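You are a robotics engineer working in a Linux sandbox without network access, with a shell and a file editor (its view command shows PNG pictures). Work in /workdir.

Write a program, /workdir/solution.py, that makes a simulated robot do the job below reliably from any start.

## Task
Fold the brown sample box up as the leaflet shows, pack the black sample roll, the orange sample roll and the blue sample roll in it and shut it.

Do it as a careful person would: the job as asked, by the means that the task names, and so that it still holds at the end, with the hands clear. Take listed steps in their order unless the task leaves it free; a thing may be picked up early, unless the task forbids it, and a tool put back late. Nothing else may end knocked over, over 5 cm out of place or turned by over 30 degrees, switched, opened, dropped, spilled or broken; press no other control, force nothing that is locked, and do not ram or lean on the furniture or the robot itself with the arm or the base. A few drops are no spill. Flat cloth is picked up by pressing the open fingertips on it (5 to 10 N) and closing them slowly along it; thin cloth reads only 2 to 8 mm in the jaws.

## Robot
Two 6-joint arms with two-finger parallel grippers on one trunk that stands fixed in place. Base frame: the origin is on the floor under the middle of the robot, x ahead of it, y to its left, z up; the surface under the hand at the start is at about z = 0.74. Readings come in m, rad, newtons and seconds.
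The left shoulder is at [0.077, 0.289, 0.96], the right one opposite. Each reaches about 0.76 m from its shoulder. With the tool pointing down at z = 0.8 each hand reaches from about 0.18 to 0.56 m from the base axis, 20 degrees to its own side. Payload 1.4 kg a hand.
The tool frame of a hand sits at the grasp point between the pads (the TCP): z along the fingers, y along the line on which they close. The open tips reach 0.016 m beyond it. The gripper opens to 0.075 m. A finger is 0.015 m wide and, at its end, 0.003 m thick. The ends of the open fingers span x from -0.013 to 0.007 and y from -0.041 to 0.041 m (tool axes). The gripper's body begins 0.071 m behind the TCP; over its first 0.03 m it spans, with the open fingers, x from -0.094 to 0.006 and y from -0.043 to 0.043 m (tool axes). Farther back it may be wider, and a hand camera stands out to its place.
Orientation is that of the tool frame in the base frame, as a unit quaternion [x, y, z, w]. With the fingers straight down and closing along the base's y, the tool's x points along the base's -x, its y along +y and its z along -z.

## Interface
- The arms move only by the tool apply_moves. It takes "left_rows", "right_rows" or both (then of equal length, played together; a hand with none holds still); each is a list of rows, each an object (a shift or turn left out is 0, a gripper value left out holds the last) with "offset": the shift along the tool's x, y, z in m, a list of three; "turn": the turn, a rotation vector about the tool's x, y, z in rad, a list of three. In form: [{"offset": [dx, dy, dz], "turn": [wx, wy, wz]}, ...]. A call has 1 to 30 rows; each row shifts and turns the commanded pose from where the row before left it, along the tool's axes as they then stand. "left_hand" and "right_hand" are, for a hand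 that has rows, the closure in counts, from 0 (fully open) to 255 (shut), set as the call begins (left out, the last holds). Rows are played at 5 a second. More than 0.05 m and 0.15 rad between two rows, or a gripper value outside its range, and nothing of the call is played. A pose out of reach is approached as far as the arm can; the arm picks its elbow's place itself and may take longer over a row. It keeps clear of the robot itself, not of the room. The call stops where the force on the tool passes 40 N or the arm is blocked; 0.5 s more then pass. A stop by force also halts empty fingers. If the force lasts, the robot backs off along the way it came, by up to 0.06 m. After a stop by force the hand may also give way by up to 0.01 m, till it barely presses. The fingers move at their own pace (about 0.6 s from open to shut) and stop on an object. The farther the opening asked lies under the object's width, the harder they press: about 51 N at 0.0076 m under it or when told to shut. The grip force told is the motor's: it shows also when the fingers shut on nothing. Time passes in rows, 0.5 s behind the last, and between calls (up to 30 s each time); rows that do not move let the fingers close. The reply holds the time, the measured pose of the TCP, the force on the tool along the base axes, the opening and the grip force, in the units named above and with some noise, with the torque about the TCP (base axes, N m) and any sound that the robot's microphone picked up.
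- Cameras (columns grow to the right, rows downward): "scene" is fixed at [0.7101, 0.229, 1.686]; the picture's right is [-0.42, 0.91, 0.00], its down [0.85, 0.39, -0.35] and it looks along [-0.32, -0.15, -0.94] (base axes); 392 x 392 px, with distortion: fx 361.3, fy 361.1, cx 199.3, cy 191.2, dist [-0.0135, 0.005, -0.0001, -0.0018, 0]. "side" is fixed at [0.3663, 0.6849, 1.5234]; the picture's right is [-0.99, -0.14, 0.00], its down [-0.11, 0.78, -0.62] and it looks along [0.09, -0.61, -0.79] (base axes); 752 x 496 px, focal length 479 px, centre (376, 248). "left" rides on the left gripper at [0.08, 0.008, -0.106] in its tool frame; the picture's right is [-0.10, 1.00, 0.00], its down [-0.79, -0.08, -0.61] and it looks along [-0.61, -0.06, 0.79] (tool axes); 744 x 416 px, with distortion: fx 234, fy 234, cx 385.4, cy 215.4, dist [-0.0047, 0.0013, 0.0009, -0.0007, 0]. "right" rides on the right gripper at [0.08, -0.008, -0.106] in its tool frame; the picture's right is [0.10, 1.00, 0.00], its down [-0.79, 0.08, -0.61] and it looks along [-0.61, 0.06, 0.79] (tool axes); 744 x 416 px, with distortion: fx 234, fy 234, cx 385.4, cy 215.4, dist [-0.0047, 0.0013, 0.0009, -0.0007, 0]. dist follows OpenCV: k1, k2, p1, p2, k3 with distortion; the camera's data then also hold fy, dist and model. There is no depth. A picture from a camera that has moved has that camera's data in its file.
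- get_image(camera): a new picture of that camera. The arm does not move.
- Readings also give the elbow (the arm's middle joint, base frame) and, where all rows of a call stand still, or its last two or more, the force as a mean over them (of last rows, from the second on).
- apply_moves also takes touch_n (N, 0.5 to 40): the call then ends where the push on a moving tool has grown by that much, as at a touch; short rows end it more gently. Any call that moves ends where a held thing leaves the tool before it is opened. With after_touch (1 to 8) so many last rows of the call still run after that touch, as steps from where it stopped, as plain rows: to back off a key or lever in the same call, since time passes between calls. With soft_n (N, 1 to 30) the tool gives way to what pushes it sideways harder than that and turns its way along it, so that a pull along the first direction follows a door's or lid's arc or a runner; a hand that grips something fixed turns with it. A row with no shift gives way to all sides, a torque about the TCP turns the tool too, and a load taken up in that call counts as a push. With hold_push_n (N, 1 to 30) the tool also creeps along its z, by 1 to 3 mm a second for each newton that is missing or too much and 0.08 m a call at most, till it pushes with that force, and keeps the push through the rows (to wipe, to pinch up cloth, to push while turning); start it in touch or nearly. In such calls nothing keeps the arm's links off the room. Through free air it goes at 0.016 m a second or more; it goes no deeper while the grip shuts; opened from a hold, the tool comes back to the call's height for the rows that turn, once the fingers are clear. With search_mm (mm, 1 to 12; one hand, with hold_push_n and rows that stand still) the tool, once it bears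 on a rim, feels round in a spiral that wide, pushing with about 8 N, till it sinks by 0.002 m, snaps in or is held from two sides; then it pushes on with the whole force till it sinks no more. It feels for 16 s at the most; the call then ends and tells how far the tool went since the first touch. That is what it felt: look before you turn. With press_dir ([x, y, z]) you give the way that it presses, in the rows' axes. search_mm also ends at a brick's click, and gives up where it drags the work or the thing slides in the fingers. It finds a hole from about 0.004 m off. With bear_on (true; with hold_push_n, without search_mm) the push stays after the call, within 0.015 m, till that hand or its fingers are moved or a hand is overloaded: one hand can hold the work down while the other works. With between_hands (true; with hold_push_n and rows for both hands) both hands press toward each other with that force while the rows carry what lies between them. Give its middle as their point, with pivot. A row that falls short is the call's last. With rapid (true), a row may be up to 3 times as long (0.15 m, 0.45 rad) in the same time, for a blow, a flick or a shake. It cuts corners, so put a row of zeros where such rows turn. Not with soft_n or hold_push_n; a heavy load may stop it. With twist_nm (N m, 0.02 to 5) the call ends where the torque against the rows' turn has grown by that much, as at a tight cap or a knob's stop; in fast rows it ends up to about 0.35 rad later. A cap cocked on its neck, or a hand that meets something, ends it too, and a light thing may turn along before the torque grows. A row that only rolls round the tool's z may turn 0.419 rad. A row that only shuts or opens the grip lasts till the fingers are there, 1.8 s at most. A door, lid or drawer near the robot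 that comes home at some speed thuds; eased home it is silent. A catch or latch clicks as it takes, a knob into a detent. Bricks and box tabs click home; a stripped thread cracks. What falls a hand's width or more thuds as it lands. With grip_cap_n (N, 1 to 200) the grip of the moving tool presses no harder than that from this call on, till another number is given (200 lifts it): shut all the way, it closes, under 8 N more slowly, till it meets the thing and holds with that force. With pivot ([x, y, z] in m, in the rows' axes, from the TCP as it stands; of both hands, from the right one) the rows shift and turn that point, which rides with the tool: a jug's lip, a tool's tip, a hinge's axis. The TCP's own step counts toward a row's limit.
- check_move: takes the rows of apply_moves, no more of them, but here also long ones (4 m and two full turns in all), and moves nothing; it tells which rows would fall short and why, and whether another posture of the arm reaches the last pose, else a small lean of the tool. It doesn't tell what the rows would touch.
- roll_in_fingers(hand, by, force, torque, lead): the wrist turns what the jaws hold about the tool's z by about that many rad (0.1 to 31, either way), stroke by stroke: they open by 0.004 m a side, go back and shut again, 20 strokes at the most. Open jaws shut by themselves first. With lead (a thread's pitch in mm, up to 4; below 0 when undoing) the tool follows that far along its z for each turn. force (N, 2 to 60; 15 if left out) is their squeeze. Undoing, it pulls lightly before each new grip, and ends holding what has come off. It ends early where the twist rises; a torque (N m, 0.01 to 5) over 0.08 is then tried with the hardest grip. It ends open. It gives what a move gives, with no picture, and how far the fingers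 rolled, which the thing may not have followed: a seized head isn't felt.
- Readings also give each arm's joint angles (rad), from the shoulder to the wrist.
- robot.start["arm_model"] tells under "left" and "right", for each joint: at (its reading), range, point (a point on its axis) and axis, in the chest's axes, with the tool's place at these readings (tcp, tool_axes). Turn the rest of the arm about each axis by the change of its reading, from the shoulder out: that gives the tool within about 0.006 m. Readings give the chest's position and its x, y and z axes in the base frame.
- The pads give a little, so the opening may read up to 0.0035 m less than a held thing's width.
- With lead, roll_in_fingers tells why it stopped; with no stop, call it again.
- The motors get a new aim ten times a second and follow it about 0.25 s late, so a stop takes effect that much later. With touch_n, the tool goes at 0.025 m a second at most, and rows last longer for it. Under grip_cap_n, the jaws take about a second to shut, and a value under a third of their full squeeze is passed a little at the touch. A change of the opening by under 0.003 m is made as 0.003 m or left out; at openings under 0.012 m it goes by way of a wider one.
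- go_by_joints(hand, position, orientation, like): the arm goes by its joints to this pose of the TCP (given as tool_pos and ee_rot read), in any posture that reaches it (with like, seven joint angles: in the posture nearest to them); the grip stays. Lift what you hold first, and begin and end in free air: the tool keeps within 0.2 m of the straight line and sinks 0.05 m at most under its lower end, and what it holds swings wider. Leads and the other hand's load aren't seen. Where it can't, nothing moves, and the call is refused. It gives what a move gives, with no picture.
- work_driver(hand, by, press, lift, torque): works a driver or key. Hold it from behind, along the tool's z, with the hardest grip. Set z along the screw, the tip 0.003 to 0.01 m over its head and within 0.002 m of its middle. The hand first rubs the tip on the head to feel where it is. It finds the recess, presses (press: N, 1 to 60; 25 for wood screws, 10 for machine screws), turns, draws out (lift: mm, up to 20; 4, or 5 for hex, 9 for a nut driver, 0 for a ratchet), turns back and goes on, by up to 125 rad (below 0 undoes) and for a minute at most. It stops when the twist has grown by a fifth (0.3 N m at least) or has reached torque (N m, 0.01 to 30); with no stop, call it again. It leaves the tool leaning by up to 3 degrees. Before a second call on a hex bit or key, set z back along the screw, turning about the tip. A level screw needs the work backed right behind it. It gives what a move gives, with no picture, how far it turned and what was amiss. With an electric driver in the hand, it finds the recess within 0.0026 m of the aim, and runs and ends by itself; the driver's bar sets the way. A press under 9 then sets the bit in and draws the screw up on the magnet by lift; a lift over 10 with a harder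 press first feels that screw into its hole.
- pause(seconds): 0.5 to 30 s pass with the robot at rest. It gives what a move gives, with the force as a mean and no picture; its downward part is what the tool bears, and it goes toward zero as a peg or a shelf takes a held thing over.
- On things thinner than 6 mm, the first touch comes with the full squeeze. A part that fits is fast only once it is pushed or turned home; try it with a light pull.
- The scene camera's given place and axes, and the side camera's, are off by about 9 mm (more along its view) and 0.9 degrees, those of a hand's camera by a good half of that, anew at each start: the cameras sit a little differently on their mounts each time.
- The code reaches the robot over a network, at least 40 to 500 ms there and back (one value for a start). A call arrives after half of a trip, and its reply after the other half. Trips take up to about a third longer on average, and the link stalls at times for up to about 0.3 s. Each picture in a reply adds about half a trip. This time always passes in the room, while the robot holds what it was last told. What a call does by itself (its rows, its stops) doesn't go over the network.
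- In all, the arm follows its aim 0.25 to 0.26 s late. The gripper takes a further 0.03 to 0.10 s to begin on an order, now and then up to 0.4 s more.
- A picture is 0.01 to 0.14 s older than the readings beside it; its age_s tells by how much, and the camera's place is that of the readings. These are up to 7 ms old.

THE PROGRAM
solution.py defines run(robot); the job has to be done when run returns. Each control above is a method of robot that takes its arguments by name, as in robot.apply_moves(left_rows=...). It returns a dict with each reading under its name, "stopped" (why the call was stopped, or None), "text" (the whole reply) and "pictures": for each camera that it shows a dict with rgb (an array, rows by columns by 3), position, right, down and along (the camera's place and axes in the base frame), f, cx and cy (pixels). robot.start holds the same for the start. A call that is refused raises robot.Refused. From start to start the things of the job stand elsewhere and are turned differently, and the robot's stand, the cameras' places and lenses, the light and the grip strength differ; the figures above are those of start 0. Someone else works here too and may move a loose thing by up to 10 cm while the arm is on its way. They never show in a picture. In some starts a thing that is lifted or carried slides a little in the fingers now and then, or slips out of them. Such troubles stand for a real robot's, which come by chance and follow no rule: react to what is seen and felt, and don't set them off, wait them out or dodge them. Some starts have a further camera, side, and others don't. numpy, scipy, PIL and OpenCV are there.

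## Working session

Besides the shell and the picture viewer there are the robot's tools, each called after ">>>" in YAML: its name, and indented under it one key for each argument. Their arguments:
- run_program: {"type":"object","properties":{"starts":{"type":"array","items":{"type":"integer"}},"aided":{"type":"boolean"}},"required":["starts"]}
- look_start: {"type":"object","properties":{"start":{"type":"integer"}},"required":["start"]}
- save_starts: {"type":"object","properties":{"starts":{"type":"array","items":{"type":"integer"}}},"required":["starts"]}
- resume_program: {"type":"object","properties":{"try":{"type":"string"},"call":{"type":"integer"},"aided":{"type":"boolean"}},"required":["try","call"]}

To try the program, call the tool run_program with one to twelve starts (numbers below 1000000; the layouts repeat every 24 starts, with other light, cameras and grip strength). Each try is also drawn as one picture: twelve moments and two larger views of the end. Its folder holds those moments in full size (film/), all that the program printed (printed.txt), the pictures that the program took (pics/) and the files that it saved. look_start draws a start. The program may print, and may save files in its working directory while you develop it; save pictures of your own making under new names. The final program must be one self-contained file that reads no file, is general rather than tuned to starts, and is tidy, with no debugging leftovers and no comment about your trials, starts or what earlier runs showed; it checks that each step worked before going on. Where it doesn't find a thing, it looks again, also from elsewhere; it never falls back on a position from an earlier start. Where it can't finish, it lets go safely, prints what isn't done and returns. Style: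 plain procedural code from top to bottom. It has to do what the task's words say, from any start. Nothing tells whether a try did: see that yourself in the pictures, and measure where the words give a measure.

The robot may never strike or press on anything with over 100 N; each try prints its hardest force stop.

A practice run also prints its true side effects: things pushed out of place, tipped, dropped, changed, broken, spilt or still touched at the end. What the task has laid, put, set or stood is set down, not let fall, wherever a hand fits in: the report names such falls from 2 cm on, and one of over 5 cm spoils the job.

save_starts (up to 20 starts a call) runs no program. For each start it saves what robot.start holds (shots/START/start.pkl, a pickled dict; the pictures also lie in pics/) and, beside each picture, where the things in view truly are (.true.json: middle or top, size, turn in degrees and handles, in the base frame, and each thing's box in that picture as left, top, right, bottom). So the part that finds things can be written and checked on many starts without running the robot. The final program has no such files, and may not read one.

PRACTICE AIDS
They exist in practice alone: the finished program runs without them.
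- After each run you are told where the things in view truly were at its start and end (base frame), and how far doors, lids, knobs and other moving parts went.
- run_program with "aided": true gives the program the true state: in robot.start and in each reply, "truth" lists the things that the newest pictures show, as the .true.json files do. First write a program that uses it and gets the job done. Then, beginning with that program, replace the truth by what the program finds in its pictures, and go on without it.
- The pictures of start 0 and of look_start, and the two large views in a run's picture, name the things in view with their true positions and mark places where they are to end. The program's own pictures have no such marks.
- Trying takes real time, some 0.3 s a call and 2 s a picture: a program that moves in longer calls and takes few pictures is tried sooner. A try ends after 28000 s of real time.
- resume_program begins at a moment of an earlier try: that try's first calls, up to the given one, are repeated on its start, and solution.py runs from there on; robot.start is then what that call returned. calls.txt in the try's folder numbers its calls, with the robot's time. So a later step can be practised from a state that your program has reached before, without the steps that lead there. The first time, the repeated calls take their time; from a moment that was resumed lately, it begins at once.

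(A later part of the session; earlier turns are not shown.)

```bash
cd /workdir; cat src/a_arm.py src/b_box.py
```

```text
"""Fold a mailer box from its flat blank, pack three rolls in it and shut it."""
from types import SimpleNamespace

import cv2
import numpy as np
from scipy import ndimage
from scipy.spatial.transform import Rotation

TABLE = 0.74
X, Y, Z = np.eye(3)
TIP = np.array([0, 0, 0.016])
SIGN = {'left': 1, 'right': -1}
OTHER = {'left': 'right', 'right': 'left'}

now = SimpleNamespace()


class Stuck(Exception):
    """A step of the job cannot be done."""


# ------------------------------------------------------------------ poses, as 4 x 4 matrices

def sin(degrees):
    return np.sin(np.radians(degrees))


def cos(degrees):
    return np.cos(np.radians(degrees))


def heading(degrees):
    return np.array([cos(degrees), sin(degrees), 0])


def pose_of(position, axes=np.eye(3)):
    pose = np.eye(4)
    pose[:3, :3], pose[:3, 3] = axes, position
    return pose


def shift(x, y=None, z=None):
    return pose_of(x if y is None else (x, y, z))


def spin(axis, degrees, about=(0, 0, 0)):
    axes = Rotation.from_rotvec(np.radians(degrees) * np.asarray(axis)).as_matrix()
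    return pose_of(about - axes @ about, axes)


def inverse(pose):
    return np.linalg.inv(pose)


def carried(pose, points):
    """Points given in a pose's frame, in the outer frame. The pose may be an array of poses."""
    points = np.asarray(points, float)
    place = pose[..., :3, 3] if points.ndim == 1 else pose[..., None, :3, 3]
    return points @ np.swapaxes(pose[..., :3, :3], -1, -2) + place


def turn_between(a, b):
    return Rotation.from_matrix(b[:3, :3] @ a[:3, :3].T).as_rotvec()


def blend(a, b, part):
    axes = Rotation.from_rotvec(turn_between(a, b) * part).as_matrix() @ a[:3, :3]
    return pose_of(a[:3, 3] + (b[:3, 3] - a[:3, 3]) * part, axes)


def lying(x, y, yaw):
    return shift(x, y, TABLE) @ spin(Z, yaw)


def yaw_of(pose):
    return np.degrees(np.arctan2(pose[1, 0], pose[0, 0]))


def downward(yaw, pitch=0, roll=0):
    """Fingers down, camera looking along yaw. Pitch leads the tips away from the camera, roll to the tool's +y."""
    return spin(Z, yaw) @ spin(X, roll) @ spin(Y, 180 - pitch)


def tip_at(point, turn, tip=TIP):
    return shift(point) @ turn @ shift(-np.asarray(tip))


# ------------------------------------------------------------------ the arms' reach

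JOINT_LOW = np.array([-2.583, -1.536, 0.035, -1.536, 0.035, -2.059])
JOINT_HIGH = np.array([3.019, 2.059, 3.054, 1.536, 3.107, 2.059])
JOINT_STIFFNESS = np.array([80, 80, 80, 10, 10, 10])
UPPER_ARM, FOREARM, FOREARM_BEND, WRIST_LINK = 0.264, np.hypot(0.245, 0.06), np.arctan2(0.06, 0.245), 0.074
WRIST = np.array([-0.044, 0, -0.1663])
HULL = np.array([(x, y, z) for x in (-0.094, 0.006) for y in (-0.043, 0.043) for z in (-0.071, -0.101)]
                + [(0.095, y, -0.094) for y in (-0.02, 0.02)] + [(-0.052, y, -0.032) for y in (-0.013, 0.013)])
HAND_BALLS = np.array([(0, 0, 0), (-0.02, 0, -0.04), (-0.07, 0, -0.085), (-0.02, 0, -0.085), (0.08, 0, -0.106),
                       (-0.044, 0, -0.13), WRIST])
BALL_SIZES = np.array([0.02, 0.04, 0.05, 0.05, 0.03, 0.05, 0.06, 0.055, 0.05, 0.06])


def arm_base(hand):
    return np.array([0.06, 0.3 * SIGN[hand], 0.96])


def posture(hand, pose):
    """Joint angles for tool poses, the length of arm to spare, and the middles of balls that cover the arm."""
    wrist = carried(pose, WRIST) - arm_base(hand)
    swing = np.arctan2(wrist[..., 1], wrist[..., 0])
    out = np.stack([np.cos(swing), np.sin(swing), 0 * swing], -1)
    axes = pose[..., :3, :3] * [-1, 1, -1]
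    along = np.einsum('...i,...ij->...j', out, axes)
    across = np.einsum('...i,...ij->...j', np.cross(Z, out), axes)
    lean = np.arctan2(along[..., 2], axes[..., 2, 2])
    far = np.hypot(wrist[..., 0], wrist[..., 1]) - 0.02 + WRIST_LINK * np.sin(lean)
    high = wrist[..., 2] + WRIST_LINK * np.cos(lean)
    span = np.hypot(far, high)
    corner = (UPPER_ARM ** 2 + span ** 2 - FOREARM ** 2) / (2 * UPPER_ARM * span)
    shoulder = np.arctan2(far, high) - np.arccos(np.clip(corner, -1, 1))
    elbow_far, elbow_high = UPPER_ARM * np.sin(shoulder), UPPER_ARM * np.cos(shoulder)
    slope = np.arctan2(elbow_high - high, far - elbow_far) + FOREARM_BEND
    sign = SIGN[hand]
    angles = np.stack([-sign * swing, shoulder, slope - shoulder + np.pi / 2, lean - slope + np.pi / 2,
                       np.pi / 2 - sign * np.arcsin(np.clip(across[..., 2], -1, 1)),
                       sign * np.arctan2(across[..., 0], across[..., 1])], -1)
    elbow = arm_base(hand) + out * (elbow_far[..., None] + 0.02) + Z * elbow_high[..., None]
    knuckle = arm_base(hand) + out * (far[..., None] + 0.02) + Z * high[..., None]
    balls = np.concatenate([carried(pose, HAND_BALLS), np.stack([knuckle, (knuckle + elbow) / 2, elbow], -2)], -2)
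    return angles, UPPER_ARM + FOREARM - span, balls


def tool_pose(hand, angles):
    swing, shoulder, elbow, lean, side, roll = np.degrees(angles)
    sign = SIGN[hand]
    return (shift(arm_base(hand)) @ spin(Z, -sign * swing) @ shift(0.02, 0, 0) @ spin(Y, shoulder)
            @ shift(0, 0, UPPER_ARM) @ spin(Y, elbow - 90) @ shift(0.245, 0, 0.06) @ spin(Y, lean - 90)
            @ shift(0, 0, -WRIST_LINK) @ spin(X, sign * (side - 90)) @ spin(Z, sign * roll) @ spin(Y, 180)
            @ shift(-WRIST))


def ease(hand, pose, balls_near=None, floor=TABLE + 0.003):
    """How easily the arm stands at these poses: 1 with room all round, under 0 not at all."""
    angles, spare, balls = posture(hand, pose)
    hull = carried(pose, HULL)
    wrist = carried(pose, WRIST)
    chest = np.minimum(np.maximum(hull[..., 0] - 0.195, hull[..., 2] - 0.95).min(-1),
                       np.maximum(wrist[..., 0] - 0.215, wrist[..., 2] - 0.975))
    margins = [(np.minimum(angles - JOINT_LOW, JOINT_HIGH - angles).min(-1) - 0.05) / 0.3, (spare - 0.004) / 0.04,
               chest / 0.04, (hull[..., 2].min(-1) - floor) / 0.02, (balls[..., 6, 2] - 0.07 - floor) / 0.02]
    if balls_near is not None:
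        margins.append(gap_between(balls, balls_near) / 0.03)
    return np.minimum(np.min(margins, 0), 1)


def gap_between(balls, others):
    """Least gap between an arm's balls and others, which are rows of x, y, z and size."""
    apart = np.linalg.norm(balls[..., None, :] - others[:, :3], axis=-1)
    return (apart - BALL_SIZES[:, None] - others[:, 3]).min((-1, -2))


def arm_balls(hand, poses):
    balls = posture(hand, poses)[2].reshape(-1, len(BALL_SIZES), 3)
    return np.vstack([np.c_[each, BALL_SIZES] for each in balls])


def give(hand, pose, point=TIP):
    """Each joint's turn for each newton with which a point of the tool pushes."""
    angles = posture(hand, pose)[0]
    here = carried(tool_pose(hand, angles), point)
    levers = np.array([carried(tool_pose(hand, angles + nudge), point) - here for nudge in np.eye(6) * 1e-6]) / 1e-6
    return levers / JOINT_STIFFNESS[:, None]


def loaded(hand, pose, force, point=TIP):
    """The command under which the soft arm, standing at pose, pushes with this force."""
    return tool_pose(hand, posture(hand, pose)[0] + give(hand, pose, point) @ force)


# ------------------------------------------------------------------ moving

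def reading(hand):
    axes = Rotation.from_quat(now.reply[hand + '_ee_rot']).as_matrix()
    return pose_of(now.reply[hand + '_tool_pos'], axes)


def opening(hand):
    return now.reply[hand + '_opening']


def rows_to(start, goal, step, turn_step):
    turn = start[:3, :3].T @ turn_between(start, goal)
    way = goal[:3, 3] - start[:3, 3]
    count = int(np.ceil(max(np.linalg.norm(way) / step, np.linalg.norm(turn) / turn_step, 1e-6)))
    return [{'offset': (way @ blend(start, goal, i / count)[:3, :3] / count).tolist(),
             'turn': (turn / count).tolist()} for i in range(count)]


def move(hand, *poses, step=0.03, turn_step=0.14, width=None, **options):
    """Lead the command through these poses, with the jaws set to width. False if the arm was held up."""
    rows = []
    for pose in poses:
        angles, spare, _ = posture(hand, pose)
        if np.minimum(angles - JOINT_LOW, JOINT_HIGH - angles).min() < 0.02 or spare < 0.001:
            break
        rows += rows_to(now.command[hand], pose, step, turn_step)
        now.command[hand] = pose
    if width is not None:
        options[hand + '_hand'] = int(np.clip(round(255 * (1 - width / 0.075)), 0, 255))
    for first in range(0, len(rows), 30):
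        now.reply = now.robot.apply_moves(**{hand + '_rows': rows[first:first + 30]}, **options)
        if now.reply['stopped'] or 'out of reach' in now.reply['text']:
            now.command.update({each: reading(each) for each in (SIGN if now.reply['stopped'] else [hand])})
            return False
    return now.command[hand] is poses[-1]


def set_jaws(hand, width, squeeze=200, rows=2):
    move(hand, *[now.command[hand]] * rows, width=width, grip_cap_n=squeeze)


def wait(seconds):
    now.reply = now.robot.pause(seconds=seconds)


def trailed(hand, pose, most=12):
    """The command that should bring the tool to pose if it goes on trailing as now, under a load of most newtons."""
    lag = posture(hand, now.command[hand])[0] - posture(hand, reading(hand))[0]
    force = np.linalg.lstsq(give(hand, pose) * JOINT_STIFFNESS[:, None], lag * JOINT_STIFFNESS, rcond=None)[0]
    return tool_pose(hand, posture(hand, pose)[0] + lag * most / max(np.linalg.norm(force), most))


def settle(hand, pose):
    move(hand, pose)
    for _ in range(2):
        read = reading(hand)
        if np.linalg.norm(pose[:3, 3] - read[:3, 3]) > 0.0012 or np.linalg.norm(turn_between(read, pose)) > 0.015:
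            move(hand, trailed(hand, pose))


def travel(hand, goal, height=0.83):
    """Through free air: up, over by the joints, by the way that leaves most room, and down."""
    start = now.command[hand]
    others = arm_balls(OTHER[hand], reading(OTHER[hand]))

    def raised(pose, to):
        poses = np.array([shift(Z * rise) @ pose for rise in np.linspace(0, max(to - pose[2, 3], 0), 8)])
        return poses[max(np.cumprod(ease(hand, poses) > min(0.1, ease(hand, pose) - 0.01)).sum() - 1, 0)]

    def by_joints(a, b):
        a, b = posture(hand, a)[0], posture(hand, b)[0]
        return [tool_pose(hand, each) for each in np.linspace(a, b, int(np.abs(b - a).max() / 0.12) + 2)]

    def worth(way):
        way = np.array(way)
        return min(ease(hand, way, others).min(), 0.4, (carried(way, TIP)[:, 2].min() - height + 0.06) / 0.05)

    ways = []
    for rise in (0, 0.05):
        first, last = raised(start, height + rise), raised(goal, height + rise)
        ways.append(by_joints(first, last))
        for aside in (0.15, 0.3):
            hub = posture(hand, shift(0.34, aside * SIGN[hand], max(0.92, height + rise)) @ downward(0))[0]
            hub[5] = (posture(hand, first)[0][5] + posture(hand, last)[0][5]) / 2
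            ways.append(by_joints(first, tool_pose(hand, hub)) + by_joints(tool_pose(hand, hub), last))
    return move(hand, *max(ways, key=lambda way: worth(way) - 0.003 * len(way)), goal, step=0.045)


def park(hand):
    travel(hand, shift(0.28, 0.38 * SIGN[hand], 0.95) @ downward(0), 0.88)


# ------------------------------------------------------------------ the blank
# Its frame lies under the middle of the floor, u (x) to the right side wall and v (y) to the lid.

CARD = 0.003


def mirrored(outline):
    return [(-u, v) for u, v in outline[::-1]]


def both_halves(outline):
    return outline + mirrored(outline)


SIDE = [(.0815, -.0832), (.1198, -.0832), (.1198, .0832), (.0815, .0832)]
FRONT_EAR = [(.085, -.0832), (.085, -.1325), (.1085, -.1325), (.118, -.114), (.118, -.0832)]
BACK_EAR = [(.118, .0832), (.118, .109), (.1085, .1285), (.085, .1285), (.085, .0832)]
WING = [(.077, .1295), (.085, .132), (.093, .138), (.1015, .1505), (.107, .164), (.107, .2697), (.077, .280)]
TAB = [(.029, -.169), (.029, -.172), (.061, -.172), (.061, -.169)]

# panel: the panel it hangs on, a point of its crease, the axis it folds up about, its convex pieces
PANELS = {
    'floor': (None, None, None, [both_halves([(.0815, -.0866), (.0815, .0866)])]),
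    'right side': ('floor', (.0815, 0), -Y, [SIDE]),
    'left side': ('floor', (-.0815, 0), Y, [mirrored(SIDE)]),
    'right front ear': ('right side', (.1, -.0832), -X, [FRONT_EAR]),
    'left front ear': ('left side', (-.1, -.0832), -X, [mirrored(FRONT_EAR)]),
    'right back ear': ('right side', (.1, .0832), X, [BACK_EAR]),
    'left back ear': ('left side', (-.1, .0832), X, [mirrored(BACK_EAR)]),
    'front wall': ('floor', (0, -.0866), -X, [both_halves([(.083, -.1247), (.083, -.0866)])]),
    'wall top': ('front wall', (0, -.1247), -X, [both_halves([(.080, -.1315), (.080, -.1247)])]),
    'inner wall': ('wall top', (0, -.1315), -X, [both_halves([(.076, -.169), (.079, -.1315)]), TAB, mirrored(TAB)]),
    'back wall': ('floor', (0, .0866), X, [both_halves([(.0815, .0866), (.0815, .1244)])]),
    'lid': ('back wall', (0, .1244), X, [both_halves([(.077, .1244), (.077, .2875)])]),
    'lid flap': ('lid', (0, .2875), X, [both_halves([(.072, .2875), (.061, .3175)])]),
    'right lid wing': ('lid', (.077, .2), -Y, [WING]),
    'left lid wing': ('lid', (-.077, .2), Y, [mirrored(WING)]),
}


def frame(panel, folds):
    """Where the folds (degrees by panel) take a panel from its place in the flat blank."""
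    parent, crease, axis, _ = PANELS[panel]
    if parent is None:
        return np.eye(4)
    return frame(parent, folds) @ spin(axis, folds.get(panel, 0), np.array([*crease, CARD / 2]))


def rim_of(panel):
    """Points along both edges of a panel's rim, and the rim's direction at each."""
    points, ways = [], []
    for outline in PANELS[panel][3]:
        for a, b in zip(np.array(outline), np.roll(outline, -1, 0)):
            length = np.linalg.norm(b - a)
            count = int(length / 0.005)
            for i in range(count):
                for z in (0, CARD):
                    points.append([*(a + (b - a) * (i + 0.5) / count), z])
                    ways.append([*((b - a) / length), 0])
    return np.array(points), np.array(ways)


RIMS = {panel: rim_of(panel) for panel in PANELS}


def corners(folds, panels=PANELS):
    return np.vstack([carried(frame(panel, folds), [(u, v, z) for outline in PANELS[panel][3] for u, v in outline
                                                    for z in (0, CARD)]) for panel in panels])


def face_of(panel):
    """Points on a panel's rim and all over its face."""
    outline = np.float32(PANELS[panel][3][0])
    grid = [(u, v, CARD / 2) for u in np.arange(-0.12, 0.12, 0.012) for v in np.arange(-0.18, 0.32, 0.012)
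            if cv2.pointPolygonTest(outline, (u, v), False) > 0]
    return np.vstack([RIMS[panel][0][::3], *grid])


FACES = {panel: face_of(panel) for panel in PANELS}


def surface(folds, panels=PANELS):
    return np.vstack([carried(frame(panel, folds), FACES[panel]) for panel in panels])
```

```bash
cd /workdir; cat src/e_fold.py
```

```text
# ------------------------------------------------------------------ where to work

PLACE_GRID = np.stack(np.meshgrid(np.arange(0.315, 0.516, 0.0125), np.arange(-0.045, 0.29, 0.025), np.arange(-40, 56, 5),
                                  indexing='ij'), -1)
PLACES = PLACE_GRID.reshape(-1, 3)


def place_of(box):
    return np.array([box[0, 3], box[1, 3], yaw_of(box)])


def lying_at(places):
    boxes = np.tile(np.eye(4), (*places.shape[:-1], 1, 1))
    yaw = places[..., 2]
    boxes[..., 0, 0], boxes[..., 0, 1], boxes[..., 1, 0], boxes[..., 1, 1] = cos(yaw), -sin(yaw), sin(yaw), cos(yaw)
    boxes[..., :2, 3], boxes[..., 2, 3] = places[..., :2], TABLE
    return boxes


def rate(hand, boxes, ways, near=None):
    """For each box pose and each way (a row of tool poses in the box's frame), the ease of its hardest pose."""
    return ease(hand, boxes[..., None, None, :, :] @ ways, near).min(-1)


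def rank(ways):
    return np.linspace(0, 0.12, len(ways))


def rate_places(*needs):
    """How well each of PLACES suits all needs, which are pairs of a hand and its ways, best way first."""
    worth = np.minimum(room(lying_at(PLACES)), 0.6)
    for hand, ways in needs:
        open_places = worth > 0
        suits = rate(hand, lying_at(PLACES[open_places]), ways) - rank(ways)
        worth[open_places] = np.minimum(worth[open_places], suits.max(-1))
    near_by = ndimage.grey_erosion(worth.reshape(PLACE_GRID.shape[:3]), footprint=ndimage.generate_binary_structure(3, 1))
    return np.where(worth > 0, (worth + near_by.ravel().clip(0)) / 2, worth)


def best_way(hand, ways, near=None):
    suits = np.minimum(rate(hand, now.box, ways, near), 0.6) - rank(ways)
    return int(suits.argmax()), suits.max()


def journey(places):
    way = places - place_of(now.box)
    return np.hypot(way[..., 0], way[..., 1]) + 0.003 * np.abs(way[..., 2])


def command_for(hand, tool, box=None):
    """The pose to ask for, so that the fingers stand at this pose in the box as the hand's own camera saw it."""
    return (now.seen[hand] if box is None else box) @ tool @ shift(-now.tips[hand])


def pushing(hand, tool, force, point=TIP, box=None):
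    box = now.seen[hand] if box is None else box
    return loaded(hand, command_for(hand, tool, box), box[:3, :3] @ force, point)


def in_box(hand):
    return inverse(now.seen[hand]) @ reading(hand) @ shift(now.tips[hand])


def approach(hand, tool, width, height=0.83):
    set_jaws(hand, width, rows=1)
    now.seen[hand] = now.box
    travel(hand, command_for(hand, tool), height)
    look(hand)


def withdraw(hand, rise=0.06):
    move(hand, reading(hand), shift(Z * rise) @ reading(hand))
    look(hand)


# ------------------------------------------------------------------ sliding the blank

def drag_to(hand, goal):
    """Press on a side wall and its ear, which are small enough to turn on the table, and slide toward goal."""
    push, parts = 11, np.linspace(0, 1, 7)
    spots = [(0.101 * su, 0.08 * sv, CARD) for su, side in ((-1, 'left side'), (1, 'right side')) for sv in (-1, 1)
             if now.folds[side] < 15]
    tools = np.array([tip_at(spot, downward(yaw, pitch)) for pitch in (0, 15, -15, 28, -28) for yaw in (0, 180)
                      for spot in spots])
    start = place_of(now.box)
    boxes = lying_at(start + np.outer(parts, goal - start))
    suits = np.minimum.accumulate(rate(hand, boxes, np.stack([shift(Z * z) @ tools for z in (-0.012, 0.05)], 1)))
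    reached = (suits > 0.25).sum(0)
    worth = reached + np.minimum(suits[reached - 1, np.arange(len(tools))], 0.6) - 0.02 * np.arange(len(tools))
    tool, count = tools[worth.argmax()], reached[worth.argmax()]
    if count < 2:
        raise Stuck('the blank lies where I cannot slide it')
    approach(hand, shift(Z * 0.05) @ tool, 0.055)
    move(hand, command_for(hand, shift(Z * 0.01) @ tool))
    look(hand)
    move(hand, pushing(hand, tool, -push * Z), step=0.01)
    boxes = boxes[:count] @ inverse(boxes[0]) @ now.seen[hand]
    spot = carried(boxes @ tool, TIP)
    lead = 0.3 * (spot[-1] - spot[0]) / np.linalg.norm(spot[-1] - spot[0])
    move(hand, *[loaded(hand, command_for(hand, tool, box), push * (lead - Z)) for box in boxes[1:]],
         step=0.015, turn_step=0.07)
    for _ in range(4):
        goal, read = command_for(hand, tool, boxes[-1]), reading(hand)
        short, turn = (carried(goal, TIP) - carried(read, TIP)) * [1, 1, 0], np.degrees(turn_between(read, goal)[2])
        if np.linalg.norm(short) < 0.005 and abs(turn) < 2:
            break
        move(hand, shift(short) @ spin(Z, turn, carried(now.command[hand], TIP)) @ now.command[hand], step=0.015)
    now.box = boxes[-1]
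    withdraw(hand, 0.05)


def drag_for(*needs):
    for _ in range(5):
        worth = rate_places(*needs)
        here = min(room(now.box), *[best_way(hand, ways)[1] for hand, ways in needs])
        if here > min(0.6 * worth.max(), 0.25):
            return
        drag_to('left', PLACES[(worth - 0.5 * journey(PLACES)).argmax()])
    if here < 0:
        raise Stuck('I cannot slide the blank to where I can fold it')


# ------------------------------------------------------------------ holding the card down, and pushing it

def clearance(tools, width, points):
    """Least gap between the gripper, at each of these poses, and the points."""
    x, y, z = np.moveaxis(carried(inverse(tools), points), -1, 0)
    y, up = np.abs(y) - width / 2, TIP[2] - z
    back = 0.0025 + np.maximum(0.18 * up, 0.43 * up - 0.0075)
    finger = np.max([x - 0.007, (-0.005 - up - x) * 0.7, -0.052 - x, -y, y - back, -up, up - 0.09], 0)
    body = np.max([x - 0.008, -0.094 - x, y + width / 2 - 0.045, 0.083 - up], 0)
    camera = np.max([x - 0.1, -x, y + width / 2 - 0.025, 0.1 - up, up - 0.15], 0)
    return np.min([finger, body, camera], 0).min(-1)


def leaning(yaw, toward, lean):
    """Fingers down, then the wrist leant toward a heading."""
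    return spin(heading(toward + 90), lean) @ downward(yaw)


def hold_ways(u, v, headings, leans=(20, 30, 10)):
    """Ways to stand the shut fingers on a spot of the card, leaning out toward one of the headings."""
    tools = np.array([tip_at((u, v, CARD), leaning(yaw, toward, lean))
                      for toward in headings for lean in leans for yaw in range(0, 360, 30)])
    return np.stack([shift(Z * z) @ tools for z in (0, 0.06, -0.015)], 1)


def hold_down(hand, ways, work, force):
    """Press the card on the table, clear of the poses at which the other hand will work."""
    index, suits = best_way(hand, ways, arm_balls(OTHER[hand], now.box @ work))
    print('hold', index, suits)
    approach(hand, ways[index, 1], 0)
    settle(hand, command_for(hand, shift(0.012 * Z) @ ways[index, 0]))
    move(hand, pushing(hand, ways[index, 0], force * Z), pushing(hand, ways[index, 0], force), step=0.012)


def lead(hand, tools, pushes, force, most, stride=4):
    """Push along a path of tool poses against an unknown load, by feeling how far the hand lags. True at its end."""
    tips, done = carried(tools, TIP), 0
    for _ in range(len(tools)):
        aim = min(done + stride, len(tools) - 1)
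        if not move(hand, pushing(hand, tools[aim], force * pushes[aim]), step=0.015):
            return False
        tip = carried(in_box(hand), TIP)
        done = np.linalg.norm(tips[:aim + stride] - tip, axis=1).argmin()
        tell(f'  {aim} {done} f{force:.1f}', hand)
        if done >= len(tools) - 2:
            return True
        if force >= most and done <= aim - stride:
            return False
        force = np.clip(force + np.clip(200 * (tips[aim] - tip) @ pushes[aim], -2, 2), 0, most)
    return False


# ------------------------------------------------------------------ holding card by its faces

BACK = shift(-0.045 * Z)
OVERBENT = 149


def grips_on(spot, headings):
    """Tool poses in the flat blank, with the fingertips at a spot and the card between the pads."""
    return np.array([tip_at((*spot, CARD / 2), pose_of((0, 0, 0), np.c_[np.cross(up, heading(h)), up, heading(h)]))
                     for h in headings for up in (Z, -Z)])


def rest_after(angle):
    """Where a crease springs back to when it has been kept at this angle for a while."""
    return 0.61 * angle - 2


def turning(panel, grips, first, last):
    """For each grip: backed off, then leading the panel from first to last and back to its rest, and backed off."""
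    frames = np.array([frame(panel, {**now.folds, panel: angle})
                       for angle in (*np.linspace(first, last, 6), 0.8 * last, rest_after(last))])
    tools = frames @ grips[:, None]
    return np.concatenate([tools[:, :1] @ BACK, tools, tools[:, -1:] @ BACK], 1)


def take(hand, tool, width=0.03):
    approach(hand, tool @ BACK, width)
    settle(hand, command_for(hand, tool @ shift(-0.03 * Z)))
    look(hand)
    move(hand, trailed(hand, command_for(hand, tool)), step=0.015)
    set_jaws(hand, 0, 60, 4)
    return opening(hand) > 0.001


def carry_for(hand, tool, *needs):
    """With the box held at this tool pose, bring it to the best place for what comes next."""
    start = place_of(now.seen[hand])
    worth = rate_places(*needs)
    places = PLACES[worth > 0]
    boxes = lying_at(start + np.array([0.33, 0.67, 1])[:, None, None] * (places - start))
    holdable = rate(hand, boxes, np.array([[tool, tool @ BACK]]))[..., 0].min(0)
    worth = np.minimum(worth[worth > 0], 2 * holdable) - 0.5 * journey(places)
    if len(places) and holdable[worth.argmax()] > 0:
        print('carry', places[worth.argmax()], worth.max())
        boxes = boxes[:, worth.argmax()] @ inverse(lying_at(start)) @ now.seen[hand]
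        move(hand, *[command_for(hand, shift(0.003 * Z) @ tool, box) for box in boxes], command_for(hand, tool, boxes[-1]),
             step=0.02, turn_step=0.1)
        now.box, now.seen[hand] = boxes[-1] @ inverse(now.seen[hand]) @ now.box, boxes[-1]


def overbend(hand, way, seconds=25):
    """Lead a held panel along its way, keep it a while at the farthest, and bring it back to its rest."""
    for tool in way[2:-3]:
        move(hand, command_for(hand, tool)); tell('  ', hand)
    settle(hand, command_for(hand, way[-4])); tell('  settled', hand)
    wait(seconds)
    move(hand, *[command_for(hand, tool) for tool in way[-3:-1]])


def let_go(hand, tool, width=0.025):
    set_jaws(hand, width)
    move(hand, command_for(hand, tool @ BACK))
    look(hand)


# ------------------------------------------------------------------ the side walls

SIDES = ('right side', 'left side')
WIDE = 0.034


def heaved(angle):
    """The blank, turned up about the crease of its left side wall."""
    return inverse(frame('left side', {'left side': angle}))


def edge_pad(angle, yaw, lean, pitch, up=0.0, out=0.0):
    """Open jaws, leant out over the right side wall; the outer pad meets its cut edge, so far up from the tip."""
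    spot = carried(heaved(angle), (0.1198 + out, 0.02, 0.0005))
    return tip_at(spot, spin(Y, lean) @ downward(yaw, pitch), TIP - up * Z - Y * sin(yaw) * WIDE / 2)


HEAVES = [(lean, yaw, pitch) for lean in (20, 12) for yaw, pitch in ((-90, 12), (-90, 0), (-90, 24), (90, -12), (90, -24))]
NUDGE, HEAVE = np.array([0, 4, 10, 16, 22, 28]), np.array([3.5, 8, 15, 25, 35, 45, 55, 64])


def heave_ways():
    """Above the edge; pressing on it while the blank is nudged up; under it while the blank is heaved up."""
    return np.array([[shift(0.012, 0, 0.05) @ edge_pad(0, yaw, lean, pitch),
                      *[edge_pad(angle, yaw, 12 - 0.3 * angle, pitch) for angle in NUDGE],
                      *[edge_pad(angle, yaw, lean, pitch, np.interp(angle, (4, 50), (0.012, 0.017))) for angle in HEAVE]]
                     for lean, yaw, pitch in HEAVES])


def clamp_ways():
    ways = hold_ways(-0.094, -0.03, (-135, -110, -160))
    lifted = np.vstack([carried(heaved(angle), surface({}, ['floor', 'front wall', 'inner wall'])) for angle in (35, 70)])
    return ways[clearance(ways[:, 0], 0, lifted) > 0.004]


def heave_needs():
    return [('left', heave_ways()[:, ::2]), ('right', clamp_ways())]


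def nudge_blank(above, tools):
    """Friction on the cut edge lifts the blank far enough for the crease to keep it a little off the table."""
    approach('left', above, WIDE, 0.8)
    settle('left', command_for('left', shift(0.01, 0, 0.008) @ tools[0]))
    look('left')
    move('left', *[pushing('left', tools[0], force) for force in (-4 * Z, -7 * X - 3 * Z)], step=0.012)
    up = [pushing('left', tool, heaved(angle)[:3, :3] @ (Z - 7 * X)) for tool, angle in zip(tools, NUDGE)]
    move('left', *up, step=0.025); tell('  nudged', 'left')
    move('left', *up[:1:-1], command_for('left', shift(0.02 * X) @ tools[2]), step=0.02); tell('  back', 'left')


def take_right_side():
    """Clamp the left side wall and heave the blank up by its other edge, which ends between the fingers."""
    ways = heave_ways()
    index, suits = best_way('left', ways)
    print('heave', index, suits)
    above, nudges, heaves = np.split(ways[index], [1, 1 + len(NUDGE)])
    hold_down('right', clamp_ways(), ways[index], -20 * Z + 3 * X)
    nudge_blank(above[0], nudges)
    move('left', command_for('left', shift(0.02, 0, 0.006) @ heaves[0]))
    move('left', pushing('left', shift(0.016 * X) @ heaves[0], -2 * Z), step=0.012); tell('  low', 'left')
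    for tool, angle in zip(heaves, HEAVE):
        move('left', pushing('left', tool, heaved(angle)[:3, :3] @ (Z - np.interp(angle, (15, 55), (4, 0)) * X)), step=0.015)
        tell(f'  {angle}', 'left')
    set_jaws('left', 0, 60, 4); tell('  shut', 'left')
    grip = grips_on((0.103, 0.02), [180 - HEAVES[index][2] * sin(HEAVES[index][1])])[int(HEAVES[index][1] > 0)]
    lower = [heaved(angle) @ frame('right side', {'right side': fold}) @ grip for angle, fold in ((68, 8), (40, 38), (20, 60), (0, 82))]
    move('left', command_for('left', lower[0]))
    wait(15); tell('  held', 'left')
    move('left', command_for('left', lower[1])); tell('  ', 'left')
    move('right', reading('right'), command_for('right', shift(-0.01, -0.03, 0.06) @ in_box('right')))
    park('right')
    move('left', *[command_for('left', tool) for tool in lower[2:]])
    look('left')
    return grip


def side_grips(side):
    su = np.sign(PANELS[side][1][0])
    return np.vstack([grips_on((0.102 * su, v), [90 + 90 * su + slant]) for slant in (0, 15, -15, 30, -30) for v in (0, -0.04)])


def side_takes(side):
    return turning(side, side_grips(side), min(now.folds[side] + 12, 90), 90)[:, [0, 1, 3, 6]]


def fold_held_side(side, grip, last, *needs):
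    way = turning(side, grip[None], 90, last)[0]
    carry_for('left', way[1], ('left', way[None, 1:]))
    overbend('left', shift(-0.003 * Z) @ way)
    carry_for('left', way[-2], *needs)
    let_go('left', way[-2])


def fold_side(side, last, *needs):
    takes, turns = side_takes(side), turning(side, side_grips(side), 90, last)[:, [1, 4, 6]]
    suits = np.minimum(rate('left', now.box, takes), 0.4) - rank(takes)
    for i in np.argsort(-suits)[:6]:
        suits[i] += 1 + min(rate_places(('left', turns[i:i + 1])).max(), 0.4)
    index = suits.argmax()
    print('side', index, suits.max())
    if take('left', takes[index, 1]):
        move('left', *[command_for('left', tool) for tool in takes[index, 2:]])
        look('left')
        fold_held_side(side, side_grips(side)[index], last, *needs)


# ------------------------------------------------------------------ the ears

BACK_EARS, FRONT_EARS = ('left back ear', 'right back ear'), ('left front ear', 'right front ear')


def floor_holds(away):
    return hold_ways(0, 0.025 * away, 90 * away + np.array([0, 30, -30]), (30, 18, 40))


def ear_ways(ear, last):
    su, sv = np.sign(PANELS[ear][1])
    grips = grips_on((0.101 * su, 0.112 * sv), 90 + 90 * su + su * sv * np.array([0, 12, -10]))
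    return turning(ear, grips, now.folds[ear] + 5, last)


def fold_ear(hand, ear, aim):
    near = arm_balls(OTHER[hand], reading(OTHER[hand]))
    for last in (aim, 125, 100, 75):
        index, suits = best_way(hand, ear_ways(ear, last), near)
        if suits > 0.1:
            break
    print('ear', last, index, suits)
    way = ear_ways(ear, last)[index]
    if take(hand, way[1]):
        overbend(hand, way, 25 if last == aim else 0.5)
    let_go(hand, way[-2])
```

```bash
cd /workdir; cat src/f_front.py src/g_lid.py src/z_dev.py
```

```text
# ------------------------------------------------------------------ tipping the box by a side wall

def tipping(sv, most):
    """Ways to hold a side wall and tip the box about its front (sv -1) or back (1) crease."""
    tips = np.array([spin(-sv * X, angle, np.array([0, 0.0866 * sv, 0])) for angle in np.linspace(0, most, 8)])
    ways = []
    for slant in most / 2 + np.array([-5, -15, 5, -25]):
        for su, side in ((-1, 'left side'), (1, 'right side')):
            for grip in grips_on((0.099 * su, 0.05 * sv), [90 + 90 * su - su * sv * slant]):
                tool = frame(side, {side: np.clip(now.folds[side], 72, 90)}) @ grip
                ways.append([tool @ shift(-0.05 * Z), *(tips @ tool)])
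    return np.array(ways)


def tip_box(hand, ways, *needs):
    """Tip the box onto its front or back wall: the table bends that wall, which then stays off the table."""
    index, suits = best_way(hand, ways)
    print('tip', index, suits)
    tools = ways[index, 1:]
    if take(hand, tools[0]):
        for i, tool in enumerate(tools[1:]):
            move(hand, pushing(hand, tool, -min(3 + i, 6) * Z))
            tell('  tip', hand)
        wait(30)
        move(hand, *[command_for(hand, tool) for tool in tools[::-1]])
        carry_for(hand, shift(0.004 * Z) @ tools[0], *needs)
    let_go(hand, tools[0], 0.04)


# ------------------------------------------------------------------ the front wall

def strip(front, top, inner):
    return frame('inner wall', {'front wall': front, 'wall top': top, 'inner wall': inner})


# front wall, wall top, inner wall; the tool's lean; the push along v and z
ROLL_OVER = [(30, 0, 0, 28, 0, 0), (55, 3, 2, 28, 1, 1), (78, 6, 4, 25, 2.5, 0), (92, 12, 9, 20, 5, -2),
             (93, 35, 12, 14, 5, -5), (93, 55, 13, 8, 1, -8), (88, 65, 25, 4, -3, -12)]
ROLL_WIDTH, ROLL_AT = 0.05, -0.03


def roll_over_ways():
    """The finger that is nearer to the lid follows one spot of the inner wall; the other ends outside the front wall."""
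    ways = []
    for pitch in (25, 18, 32):
        tools = [tip_at(carried(strip(*folds), (ROLL_AT, -0.16, 0)), spin(X, lean) @ downward(0, pitch),
                        TIP + Y * (ROLL_WIDTH / 2 + 0.001)) for *folds, lean, _, _ in ROLL_OVER]
        pinch, aside = [tip_at((ROLL_AT, -0.0832, 0.015), downward(0, each)) for each in (pitch, 38)]
        start = shift(0, -0.025, 0) @ tools[0]
        ways.append([shift(0.06 * Z) @ start, start, *tools, pinch, aside, shift(0.06 * Z) @ aside])
    return np.array(ways)


def top_press_ways():
    tools = np.array([tip_at((u, -0.082, 0.041), leaning(yaw, toward, lean)) for lean, toward in
                      ((0, 0), (12, 90), (12, 180), (20, 90), (20, 135)) for u in (0.045, 0.06) for yaw in (90, -90, 60, -60)])
    return np.stack([shift(Z * z) @ tools for z in (0, 0.04, -0.02)], 1)


def press_wall_top(hand):
    ways = top_press_ways()
    index, suits = best_way(hand, ways, arm_balls(OTHER[hand], reading(OTHER[hand])))
    print('press', index, suits)
    tool, above, _ = ways[index]
    move(hand, reading(hand), shift(0.08 * Z) @ reading(hand))
    move(hand, *[command_for(hand, each) for each in (shift(0, 0.06, 0.01) @ above, above)])
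    look(hand)
    settle(hand, command_for(hand, shift(0.015 * Z) @ tool))
    for push in (5, 12, 20, 28, 35):
        move(hand, pushing(hand, tool, -push * Z), step=0.008)
        tell(f'  push {push}', hand)
    now.robot.get_image(camera=OTHER[hand])
    withdraw(hand)


def roll_front_wall_over(hand):
    ways = roll_over_ways()
    index, suits = best_way(hand, ways)
    print('roll', index, suits)
    above, start, *tools, pinch, aside, clear = ways[index]
    hold_down(OTHER[hand], floor_holds(1), ways[index], -25 * Z)
    approach(hand, above, ROLL_WIDTH)
    settle(hand, command_for(hand, start))
    for tool, stage in zip(tools, ROLL_OVER):
        move(hand, pushing(hand, tool, [0, *stage[-2:]]), step=0.012)
        tell(f'  {stage[:3]} {(carried(tool, TIP) * 1000).round()}', hand)
    for back in range(4, 30, 2):
        if carried(in_box(hand), TIP)[2] < 0.022:
            break
        move(hand, pushing(hand, tools[-1], [0, -back, -16]), step=0.008)
        tell(f'  back {back}', hand)
    move(hand, *[pushing(hand, pinch, -3 * Z)] * 5, width=0, grip_cap_n=200)
    tell('pinch', hand)
    set_jaws(hand, 0, 14)
    move(hand, command_for(hand, aside))
    tell('aside', hand); mark('pinch')
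    press_wall_top(OTHER[hand])
    set_jaws(hand, 0.04)
    move(hand, reading(hand), command_for(hand, clear))
    look(hand)


def ear_needs(hand, ears):
    return [*[(hand, ear_ways(ear, OVERBENT)[:, [0, 3, 6]]) for ear in ears], (OTHER[hand], floor_holds(-SIGN[hand]))]


def roll_over_needs():
    return [('left', floor_holds(1)), ('left', top_press_ways()), ('right', roll_over_ways()[:, 1::2])]


def wall_holds():
    return np.array([frame(side, {side: np.clip(now.folds[side], 60, 90)}) @ grip
                     for slant in (0, 20, -20) for spot in (0.03, -0.03)
                     for su, side in ((-1, 'left side'), (1, 'right side')) if now.folds[side] > 50
                     for grip in grips_on((0.099 * su, spot), [90 + 90 * su + slant])])


def move_box_for(*needs):
    """Take the box by a side wall and set it where it suits the needs."""
    hand = 'left'
    for _ in range(3):
        worth = rate_places(*needs)
        if min(room(now.box), *[best_way(each, ways)[1] for each, ways in needs]) > 0.6 * worth.max():
            return
        start, goal = place_of(now.box), PLACES[(worth - 0.5 * journey(PLACES)).argmax()]
        tools = wall_holds()
        ways = np.stack([tools, tools @ shift(-0.05 * Z)], 1)
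        suits = np.minimum.accumulate(rate(hand, lying_at(np.linspace(start, goal, 5)), ways))
        tool = tools[(np.minimum(suits, 0.5).clip(0).sum(0) - rank(ways)).argmax()]
        if take(hand, tool):
            tool = shift(0.004 * Z) @ tool
            carry_for(hand, tool, *needs)
        let_go(hand, tool, 0.04)


# ------------------------------------------------------------------ the back wall, and the lid's wings and flap

WINGS = ('right lid wing', 'left lid wing')
NOSE = spin(X, 25, np.array([0, -0.088, 0]))


def front_holds():
    tools = np.array([tip_at((u, -0.083, 0.018), downward(yaw, pitch)) for pitch in (15, 0, 28)
                      for u in (0, -0.03) for yaw in (0, 180)])
    return np.stack([tools, tools @ BACK, shift(-0.015 * Z) @ tools, NOSE @ tools], 1)


def hold_front(work):
    """Grip the finished front wall and press it on the table, clear of the poses at which the left hand will work."""
    ways = front_holds()
    index, suits = best_way('right', ways, arm_balls('left', now.box @ work))
    print('front hold', index, suits)
    now.hold = ways[index, 0]
    take('right', now.hold)
    bear_down()


def bear_down():
    move('right', pushing('right', now.hold, -14 * Z), step=0.012)


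def led(panel, grip, stages):
    """Tool poses that lead a held panel through stages of the back wall's angle and its own."""
    return [frame(panel, {**now.folds, 'back wall': back - now.folds['lid'], panel: angle}) @ grip for back, angle in stages]


def with_ends(tools):
    return [tools[0] @ BACK, *tools, tools[-1] @ BACK]


def swing_ways():
    stages = [(tilt, 0) for tilt in (45, 58, 70, 83, 97, 80, 62)]
    first = NOSE @ frame('lid flap', {**now.folds, 'lid flap': now.folds['lid flap'] + 15})
    return np.array([with_ends([first @ grip, *led('lid flap', grip, stages)])
                     for grip in grips_on((0, 0.3), -90 + np.array([0, 15, -15, 30, -30]))])


def raise_back_wall():
    """The right hand tips the box forward, so that the left can take the lid by its flap and swing it up."""
    index, suits = best_way('left', swing_ways())
    print('swing', index, suits)
    _, first, *tools, clear = swing_ways()[index]
    move('right', *[command_for('right', shift(0.003 * Z) @ blend(now.hold, NOSE @ now.hold, part)) for part in (0, 1)])
    flat, now.box = now.box, now.box @ NOSE
    take('left', inverse(NOSE) @ first)
    tell('  taken', 'left')
    now.seen['left'], now.box = now.seen['left'] @ inverse(NOSE), flat
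    move('left', command_for('left', blend(first, tools[0], 0.5)))
    move('right', command_for('right', now.hold))
    bear_down()
    turn_held(tools, clear, 2, 30)


def turn_held(tools, clear, back, seconds):
    """Lead a held panel through these poses; keep it a while at the one before the last few, which bring it back."""
    for tool in tools[:-back]:
        move('left', command_for('left', tool)); tell('  ', 'left')
    settle('left', command_for('left', tools[-back - 1])); tell('  settled', 'left')
    for _ in range(seconds // 30):
        wait(30)
    tell('  held', 'left')
    move('left', *[command_for('left', tool) for tool in tools[-back:]])
    set_jaws('left', 0.025)
    move('left', command_for('left', clear))
    look('left')


def lid_tilt():
    return now.folds['back wall'] + now.folds['lid']


def wing_ways(wing, last):
    su, first, rest = np.sign(PANELS[wing][1][0]), now.folds[wing] + 10, lid_tilt()
    grips = [(True, 20), (True, 10), (True, 30), (True, 0), (False, 35), (False, 48)]
    turns = first + (last - first) * np.array([0, 0.2, 0.4, 0.6, 0.8, 1, 0.8])
    return np.array([with_ends(led(wing, grips_on((0.094 * su, 0.257), [-90 - su * slant])[int((su > 0) == camera_in)],
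                                   zip(rest + rise * np.array([0, 0.5, 0.9, 1, 1, 1, 1, 0.6]), [*turns, 0.61 * last])))
                     for camera_in, slant in grips for rise in (15, 0, 30)])


def flap_ways(rest):
    first = now.folds['lid flap'] + 15
    return np.array([with_ends(led('lid flap', grip, [*zip(np.linspace(rest, low, 6), np.linspace(first, 148, 6)),
                                                     (low + 10, 115), (rest - 5, 90)]))
                     for low in (28, 20) for grip in grips_on((0, 0.3), -90 + np.array([0, 15, -15, 30, -30]))])


def fold_in_air(ways, seconds):
    """Take a panel of the raised lid by its faces, turn it well past square and keep it there a while."""
    index, suits = best_way('left', ways, arm_balls('right', reading('right')))
    print('air', index, suits)
    _, first, *tools, clear = ways[index]
    take('left', first, 0.045)
    tell('  taken', 'left')
    turn_held(tools, clear, 2, seconds)


def shift_held(*needs):
    """Carry the box by its front wall to where it suits the needs."""
    needs = (*needs, ('right', np.array([[now.hold, shift(-0.015 * Z) @ now.hold]])))
    if min(room(now.box), *[best_way(hand, ways)[1] for hand, ways in needs]) < 0.15:
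        before, lifted = now.seen['right'], shift(0.004 * Z) @ now.hold
        move('right', command_for('right', lifted))
        carry_for('right', lifted, *needs)
        now.box = now.seen['right'] @ inverse(before) @ now.box
        bear_down()


# ------------------------------------------------------------------ shutting the lid

def lid_push(first, last, lean, aside):
    """The shut fingers follow one spot on the back of the lid."""
    tools, pushes = [], []
    for tilt in np.arange(first, last + 1, 3):
        back = min(0.8 * tilt, 86)
        lid = frame('lid', {'back wall': back, 'lid': tilt - back})
        leant = np.interp(tilt, (60, 130), (lean, 22))
        spot = (0, 0.25, -0.002 - 0.04 * max(sin(110 - tilt - leant), 0))
        tools.append(tip_at(carried(lid, spot), spin(-X, leant) @ downward(0, aside)))
        pushes.append(lid[:3, :3] @ (Z - np.interp(tilt, (60, 100, 140, 175), (0, 0.5, 0.5, 0)) * Y))
    return np.array(tools), np.array(pushes)


LID_PUSHES = [(lean, aside) for lean in (48, 38) for aside in (10, 0, 25)]


def lid_push_ways():
    ways = [lid_push(35, 180, *each)[0][::8] for each in LID_PUSHES]
    return np.array([[shift(0, 0.06, 0.07) @ way[0], shift(0.03 * Y) @ way[0], *way] for way in ways])


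def push_lid(last):
    index, suits = best_way('left', lid_push_ways())
    print('push', index, suits)
    tools, pushes = lid_push(lid_tilt(), last, *LID_PUSHES[index])
    approach('left', shift(0, 0.06, 0.07) @ tools[0], 0, 0.98)
    move('left', command_for('left', shift(0.035 * Y) @ tools[0]))
    lead('left', tools, pushes, 2, 6)
    return tools


def bend_lid_up():
    """While the box is still held, bend the lid well forward, so that it will stand nearly upright."""
    tools = push_lid(124)
    wait(30); tell('  held', 'left')
    move('left', *[command_for('left', tool) for tool in (*tools[:4:-5], shift(0, 0.05, 0.05) @ tools[5])])
    look('left')


def stop_ways():
    tools = np.array([tip_at((0, -0.094, 0.014), leaning(yaw, -90 + aside, lean))
                      for lean in (35, 25) for aside in (0, -25, 25) for yaw in (0, 90, 45)])
    return np.stack([tools, shift(0, -0.02, 0.06) @ tools], 1)


def shut_lid():
    stop, above = stop_ways()[best_way('right', stop_ways())[0]]
    approach('right', above, 0)
    settle('right', command_for('right', stop))
    tools = push_lid(180)
    look('right'); mark('down')
    if now.folds['lid'] < 65:
        return
    if carried(in_box('left'), TIP)[2] > 0.052:
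        move('left', pushing('left', tools[-4], -3 * Z), step=0.012)
        settle('right', command_for('right', shift(0, -0.004, 0.039) @ stop))
        for push in (0.008, 0.016, 0.024):
            move('right', pushing('right', shift(0, push, 0.039) @ stop, 2 * Y), step=0.008); tell(f'  tuck {push}', 'right')
            move('left', pushing('left', tools[-1], -5 * Z), step=0.008); tell('  ', 'left')
            if carried(in_box('left'), TIP)[2] < 0.052:
                break
        move('right', command_for('right', shift(0, -0.01, 0.039) @ stop))
    for push in (5, 10, 16, 24):
        move('left', pushing('left', tools[-1], -push * Z), step=0.012); tell(f'  press {push}', 'left')
    look('right'); mark('pressed')
    wait(20)
    for tool in tools[:-14:-3]:
        move('left', command_for('left', shift(0.004 * Z) @ tool), step=0.012); tell('  ease', 'left')


# ================= development overlay
import pickle, base64, time
np.set_printoptions(precision=3, suppress=True, linewidth=200)
OLD = {}; exec(OLDSRC, OLD); SH = OLD['SH']; TR = {}
class Spy:
    def __init__(s, robot, n): s.r = robot; s.n = n; s.start = robot.start; s.note(robot.start, 'start')
    def note(s, r, name):
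        tr = r.get('truth')
        if tr: TR.update({t['name'].replace('brown sample box', '').strip(): t for t in (tr['things'] if isinstance(tr, dict) else tr)})
        if tr and 'lid' in (names := [t['name'].replace('brown sample box', '').strip() for t in (tr['things'] if isinstance(tr, dict) else tr)]) and 'back wall' not in names: guess_bw()
        with open('log.pkl', 'ab') as f: pickle.dump((s.n, name, {k: v for k, v in r.items() if k != 'pictures'}, dict(getattr(now, 'command', {})), dict(TR)), f)
        ex = [l for l in r['text'].split('\n') if l and not l.startswith(('left_', 'right_', 'chest', 't:', 'stopped')) and 'allow a turn' not in l and 'stops so far' not in l]
        if name == 'apply_moves' and (ex or r['stopped']): print('   |', s.n, str(r['stopped'] or '')[:80], ' / '.join(ex)[:170])
    def __getattr__(s, name):
        def call(**kw):
            s.n += 1; r = getattr(s.r, name)(**kw); s.note(r, name); return r
        return call
def guess_bw():
    p = carried(inverse(tbox()), TR['lid']['pivot']); TR['back wall'] = {'now': float(np.degrees(np.arctan2(p[2] - 0.0015 - 2 * (TR['']['centre'][2] - 0.7415), p[1] - 0.0866)))}
def tfolds(): return {k: TR[k]['now'] if k in TR else 0 for k in SH}
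def tbox(): return lying(*TR['']['centre'][:2], TR['']['yaw'])
def tell(tag='', hand=None):
    s = f"{now.robot.n} {tag} " + ' '.join(f'{SH[k]}{v:.0f}' for k, v in tfolds().items() if abs(v) > 2.5 and (not WATCH or SH[k] in WATCH)) + ' box %.3f %.3f %.0f' % (*TR['']['centre'][:2], TR['']['yaw']) + (' tilt%d' % TR['']['tilt'] if TR['']['tilt'] else '')
    if hand: s += f" tip{(carried(in_box(hand), TIP) * 1000).round().astype(int).tolist()} w{opening(hand) * 1000:.1f} F{(now.box[:3, :3].T @ now.reply[hand + '_contact_force']).round().astype(int).tolist()}".replace(', ', ',')
    print(s)
WATCH = []; DRY = False
def tup(T): return T[:3, 3].copy(), T[:3, :3].copy()
def look(hand):
    cam = now.robot.get_image(camera=hand)['pictures'][hand]; po = OLD['toolof'](hand, cam); w = opening(hand)
    if hand not in now.white:
        c = OLD['find_tips'](cam, po, w); print('tips', hand, c[0] * 1000, c[2]); now.tips[hand], now.white[hand] = c[:2]
    now.folds = tfolds()
    if TR['']['tilt'] < 6: now.box = tbox()
    f = OLD['fit']([(cam, *OLD['colours'](cam, now.white[hand]), OLD['gripper_mask'](cam, (po[0] + po[1] @ now.tips[hand], po[1]), w).astype(np.float32))], tup(now.box), {SH[k]: v for k, v in now.folds.items()}, {})
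    if f is None or f['found'] < 25: print('   poor fit', f and f['found'])
    if f is not None: now.seen[hand] = pose_of(*f['box'])
def room(boxes):
    return np.minimum((0.605 - carried(boxes, corners(now.folds))[..., 0].max(-1)) / 0.02, (carried(boxes, (0, 0.068, 0))[..., 0] - 0.28) / 0.03)
def mark(name):
    tell('MARK ' + name); pickle.dump((now.robot.n, {k: v for k, v in vars(now).items() if k not in ('robot', 'reply')}, TR), open(f'state_{name}.pkl', 'wb'))
def traced(name):
    f = globals()[name]
    def g(*a, **k):
        r = f(*a, **k); tell(name + ('' if r is None else f'={r}'), a[0] if a and isinstance(a[0], str) and a[0] in SIGN else None); return r
    globals()[name] = g
def begin(robot):
    n = 0
    if STATE: n, st, tr = pickle.loads(base64.b64decode(STATE)); vars(now).update(st); TR.update(tr)
    now.robot = Spy(robot, n); now.reply = robot.start
    if 'left_tool_pos' not in now.reply: now.reply = now.robot.pause(seconds=0.5)
    if not STATE:
        now.command = {h: reading(h) for h in SIGN}; now.tips = {h: np.zeros(3) for h in SIGN}; now.white = {}; now.box, now.folds = tbox(), tfolds(); now.seen = {h: now.box for h in SIGN}
def calib(hand):
    set_jaws(hand, 0.075); travel(hand, shift(0.36, 0.3 * SIGN[hand], 0.85) @ downward(0)); look(hand)
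```

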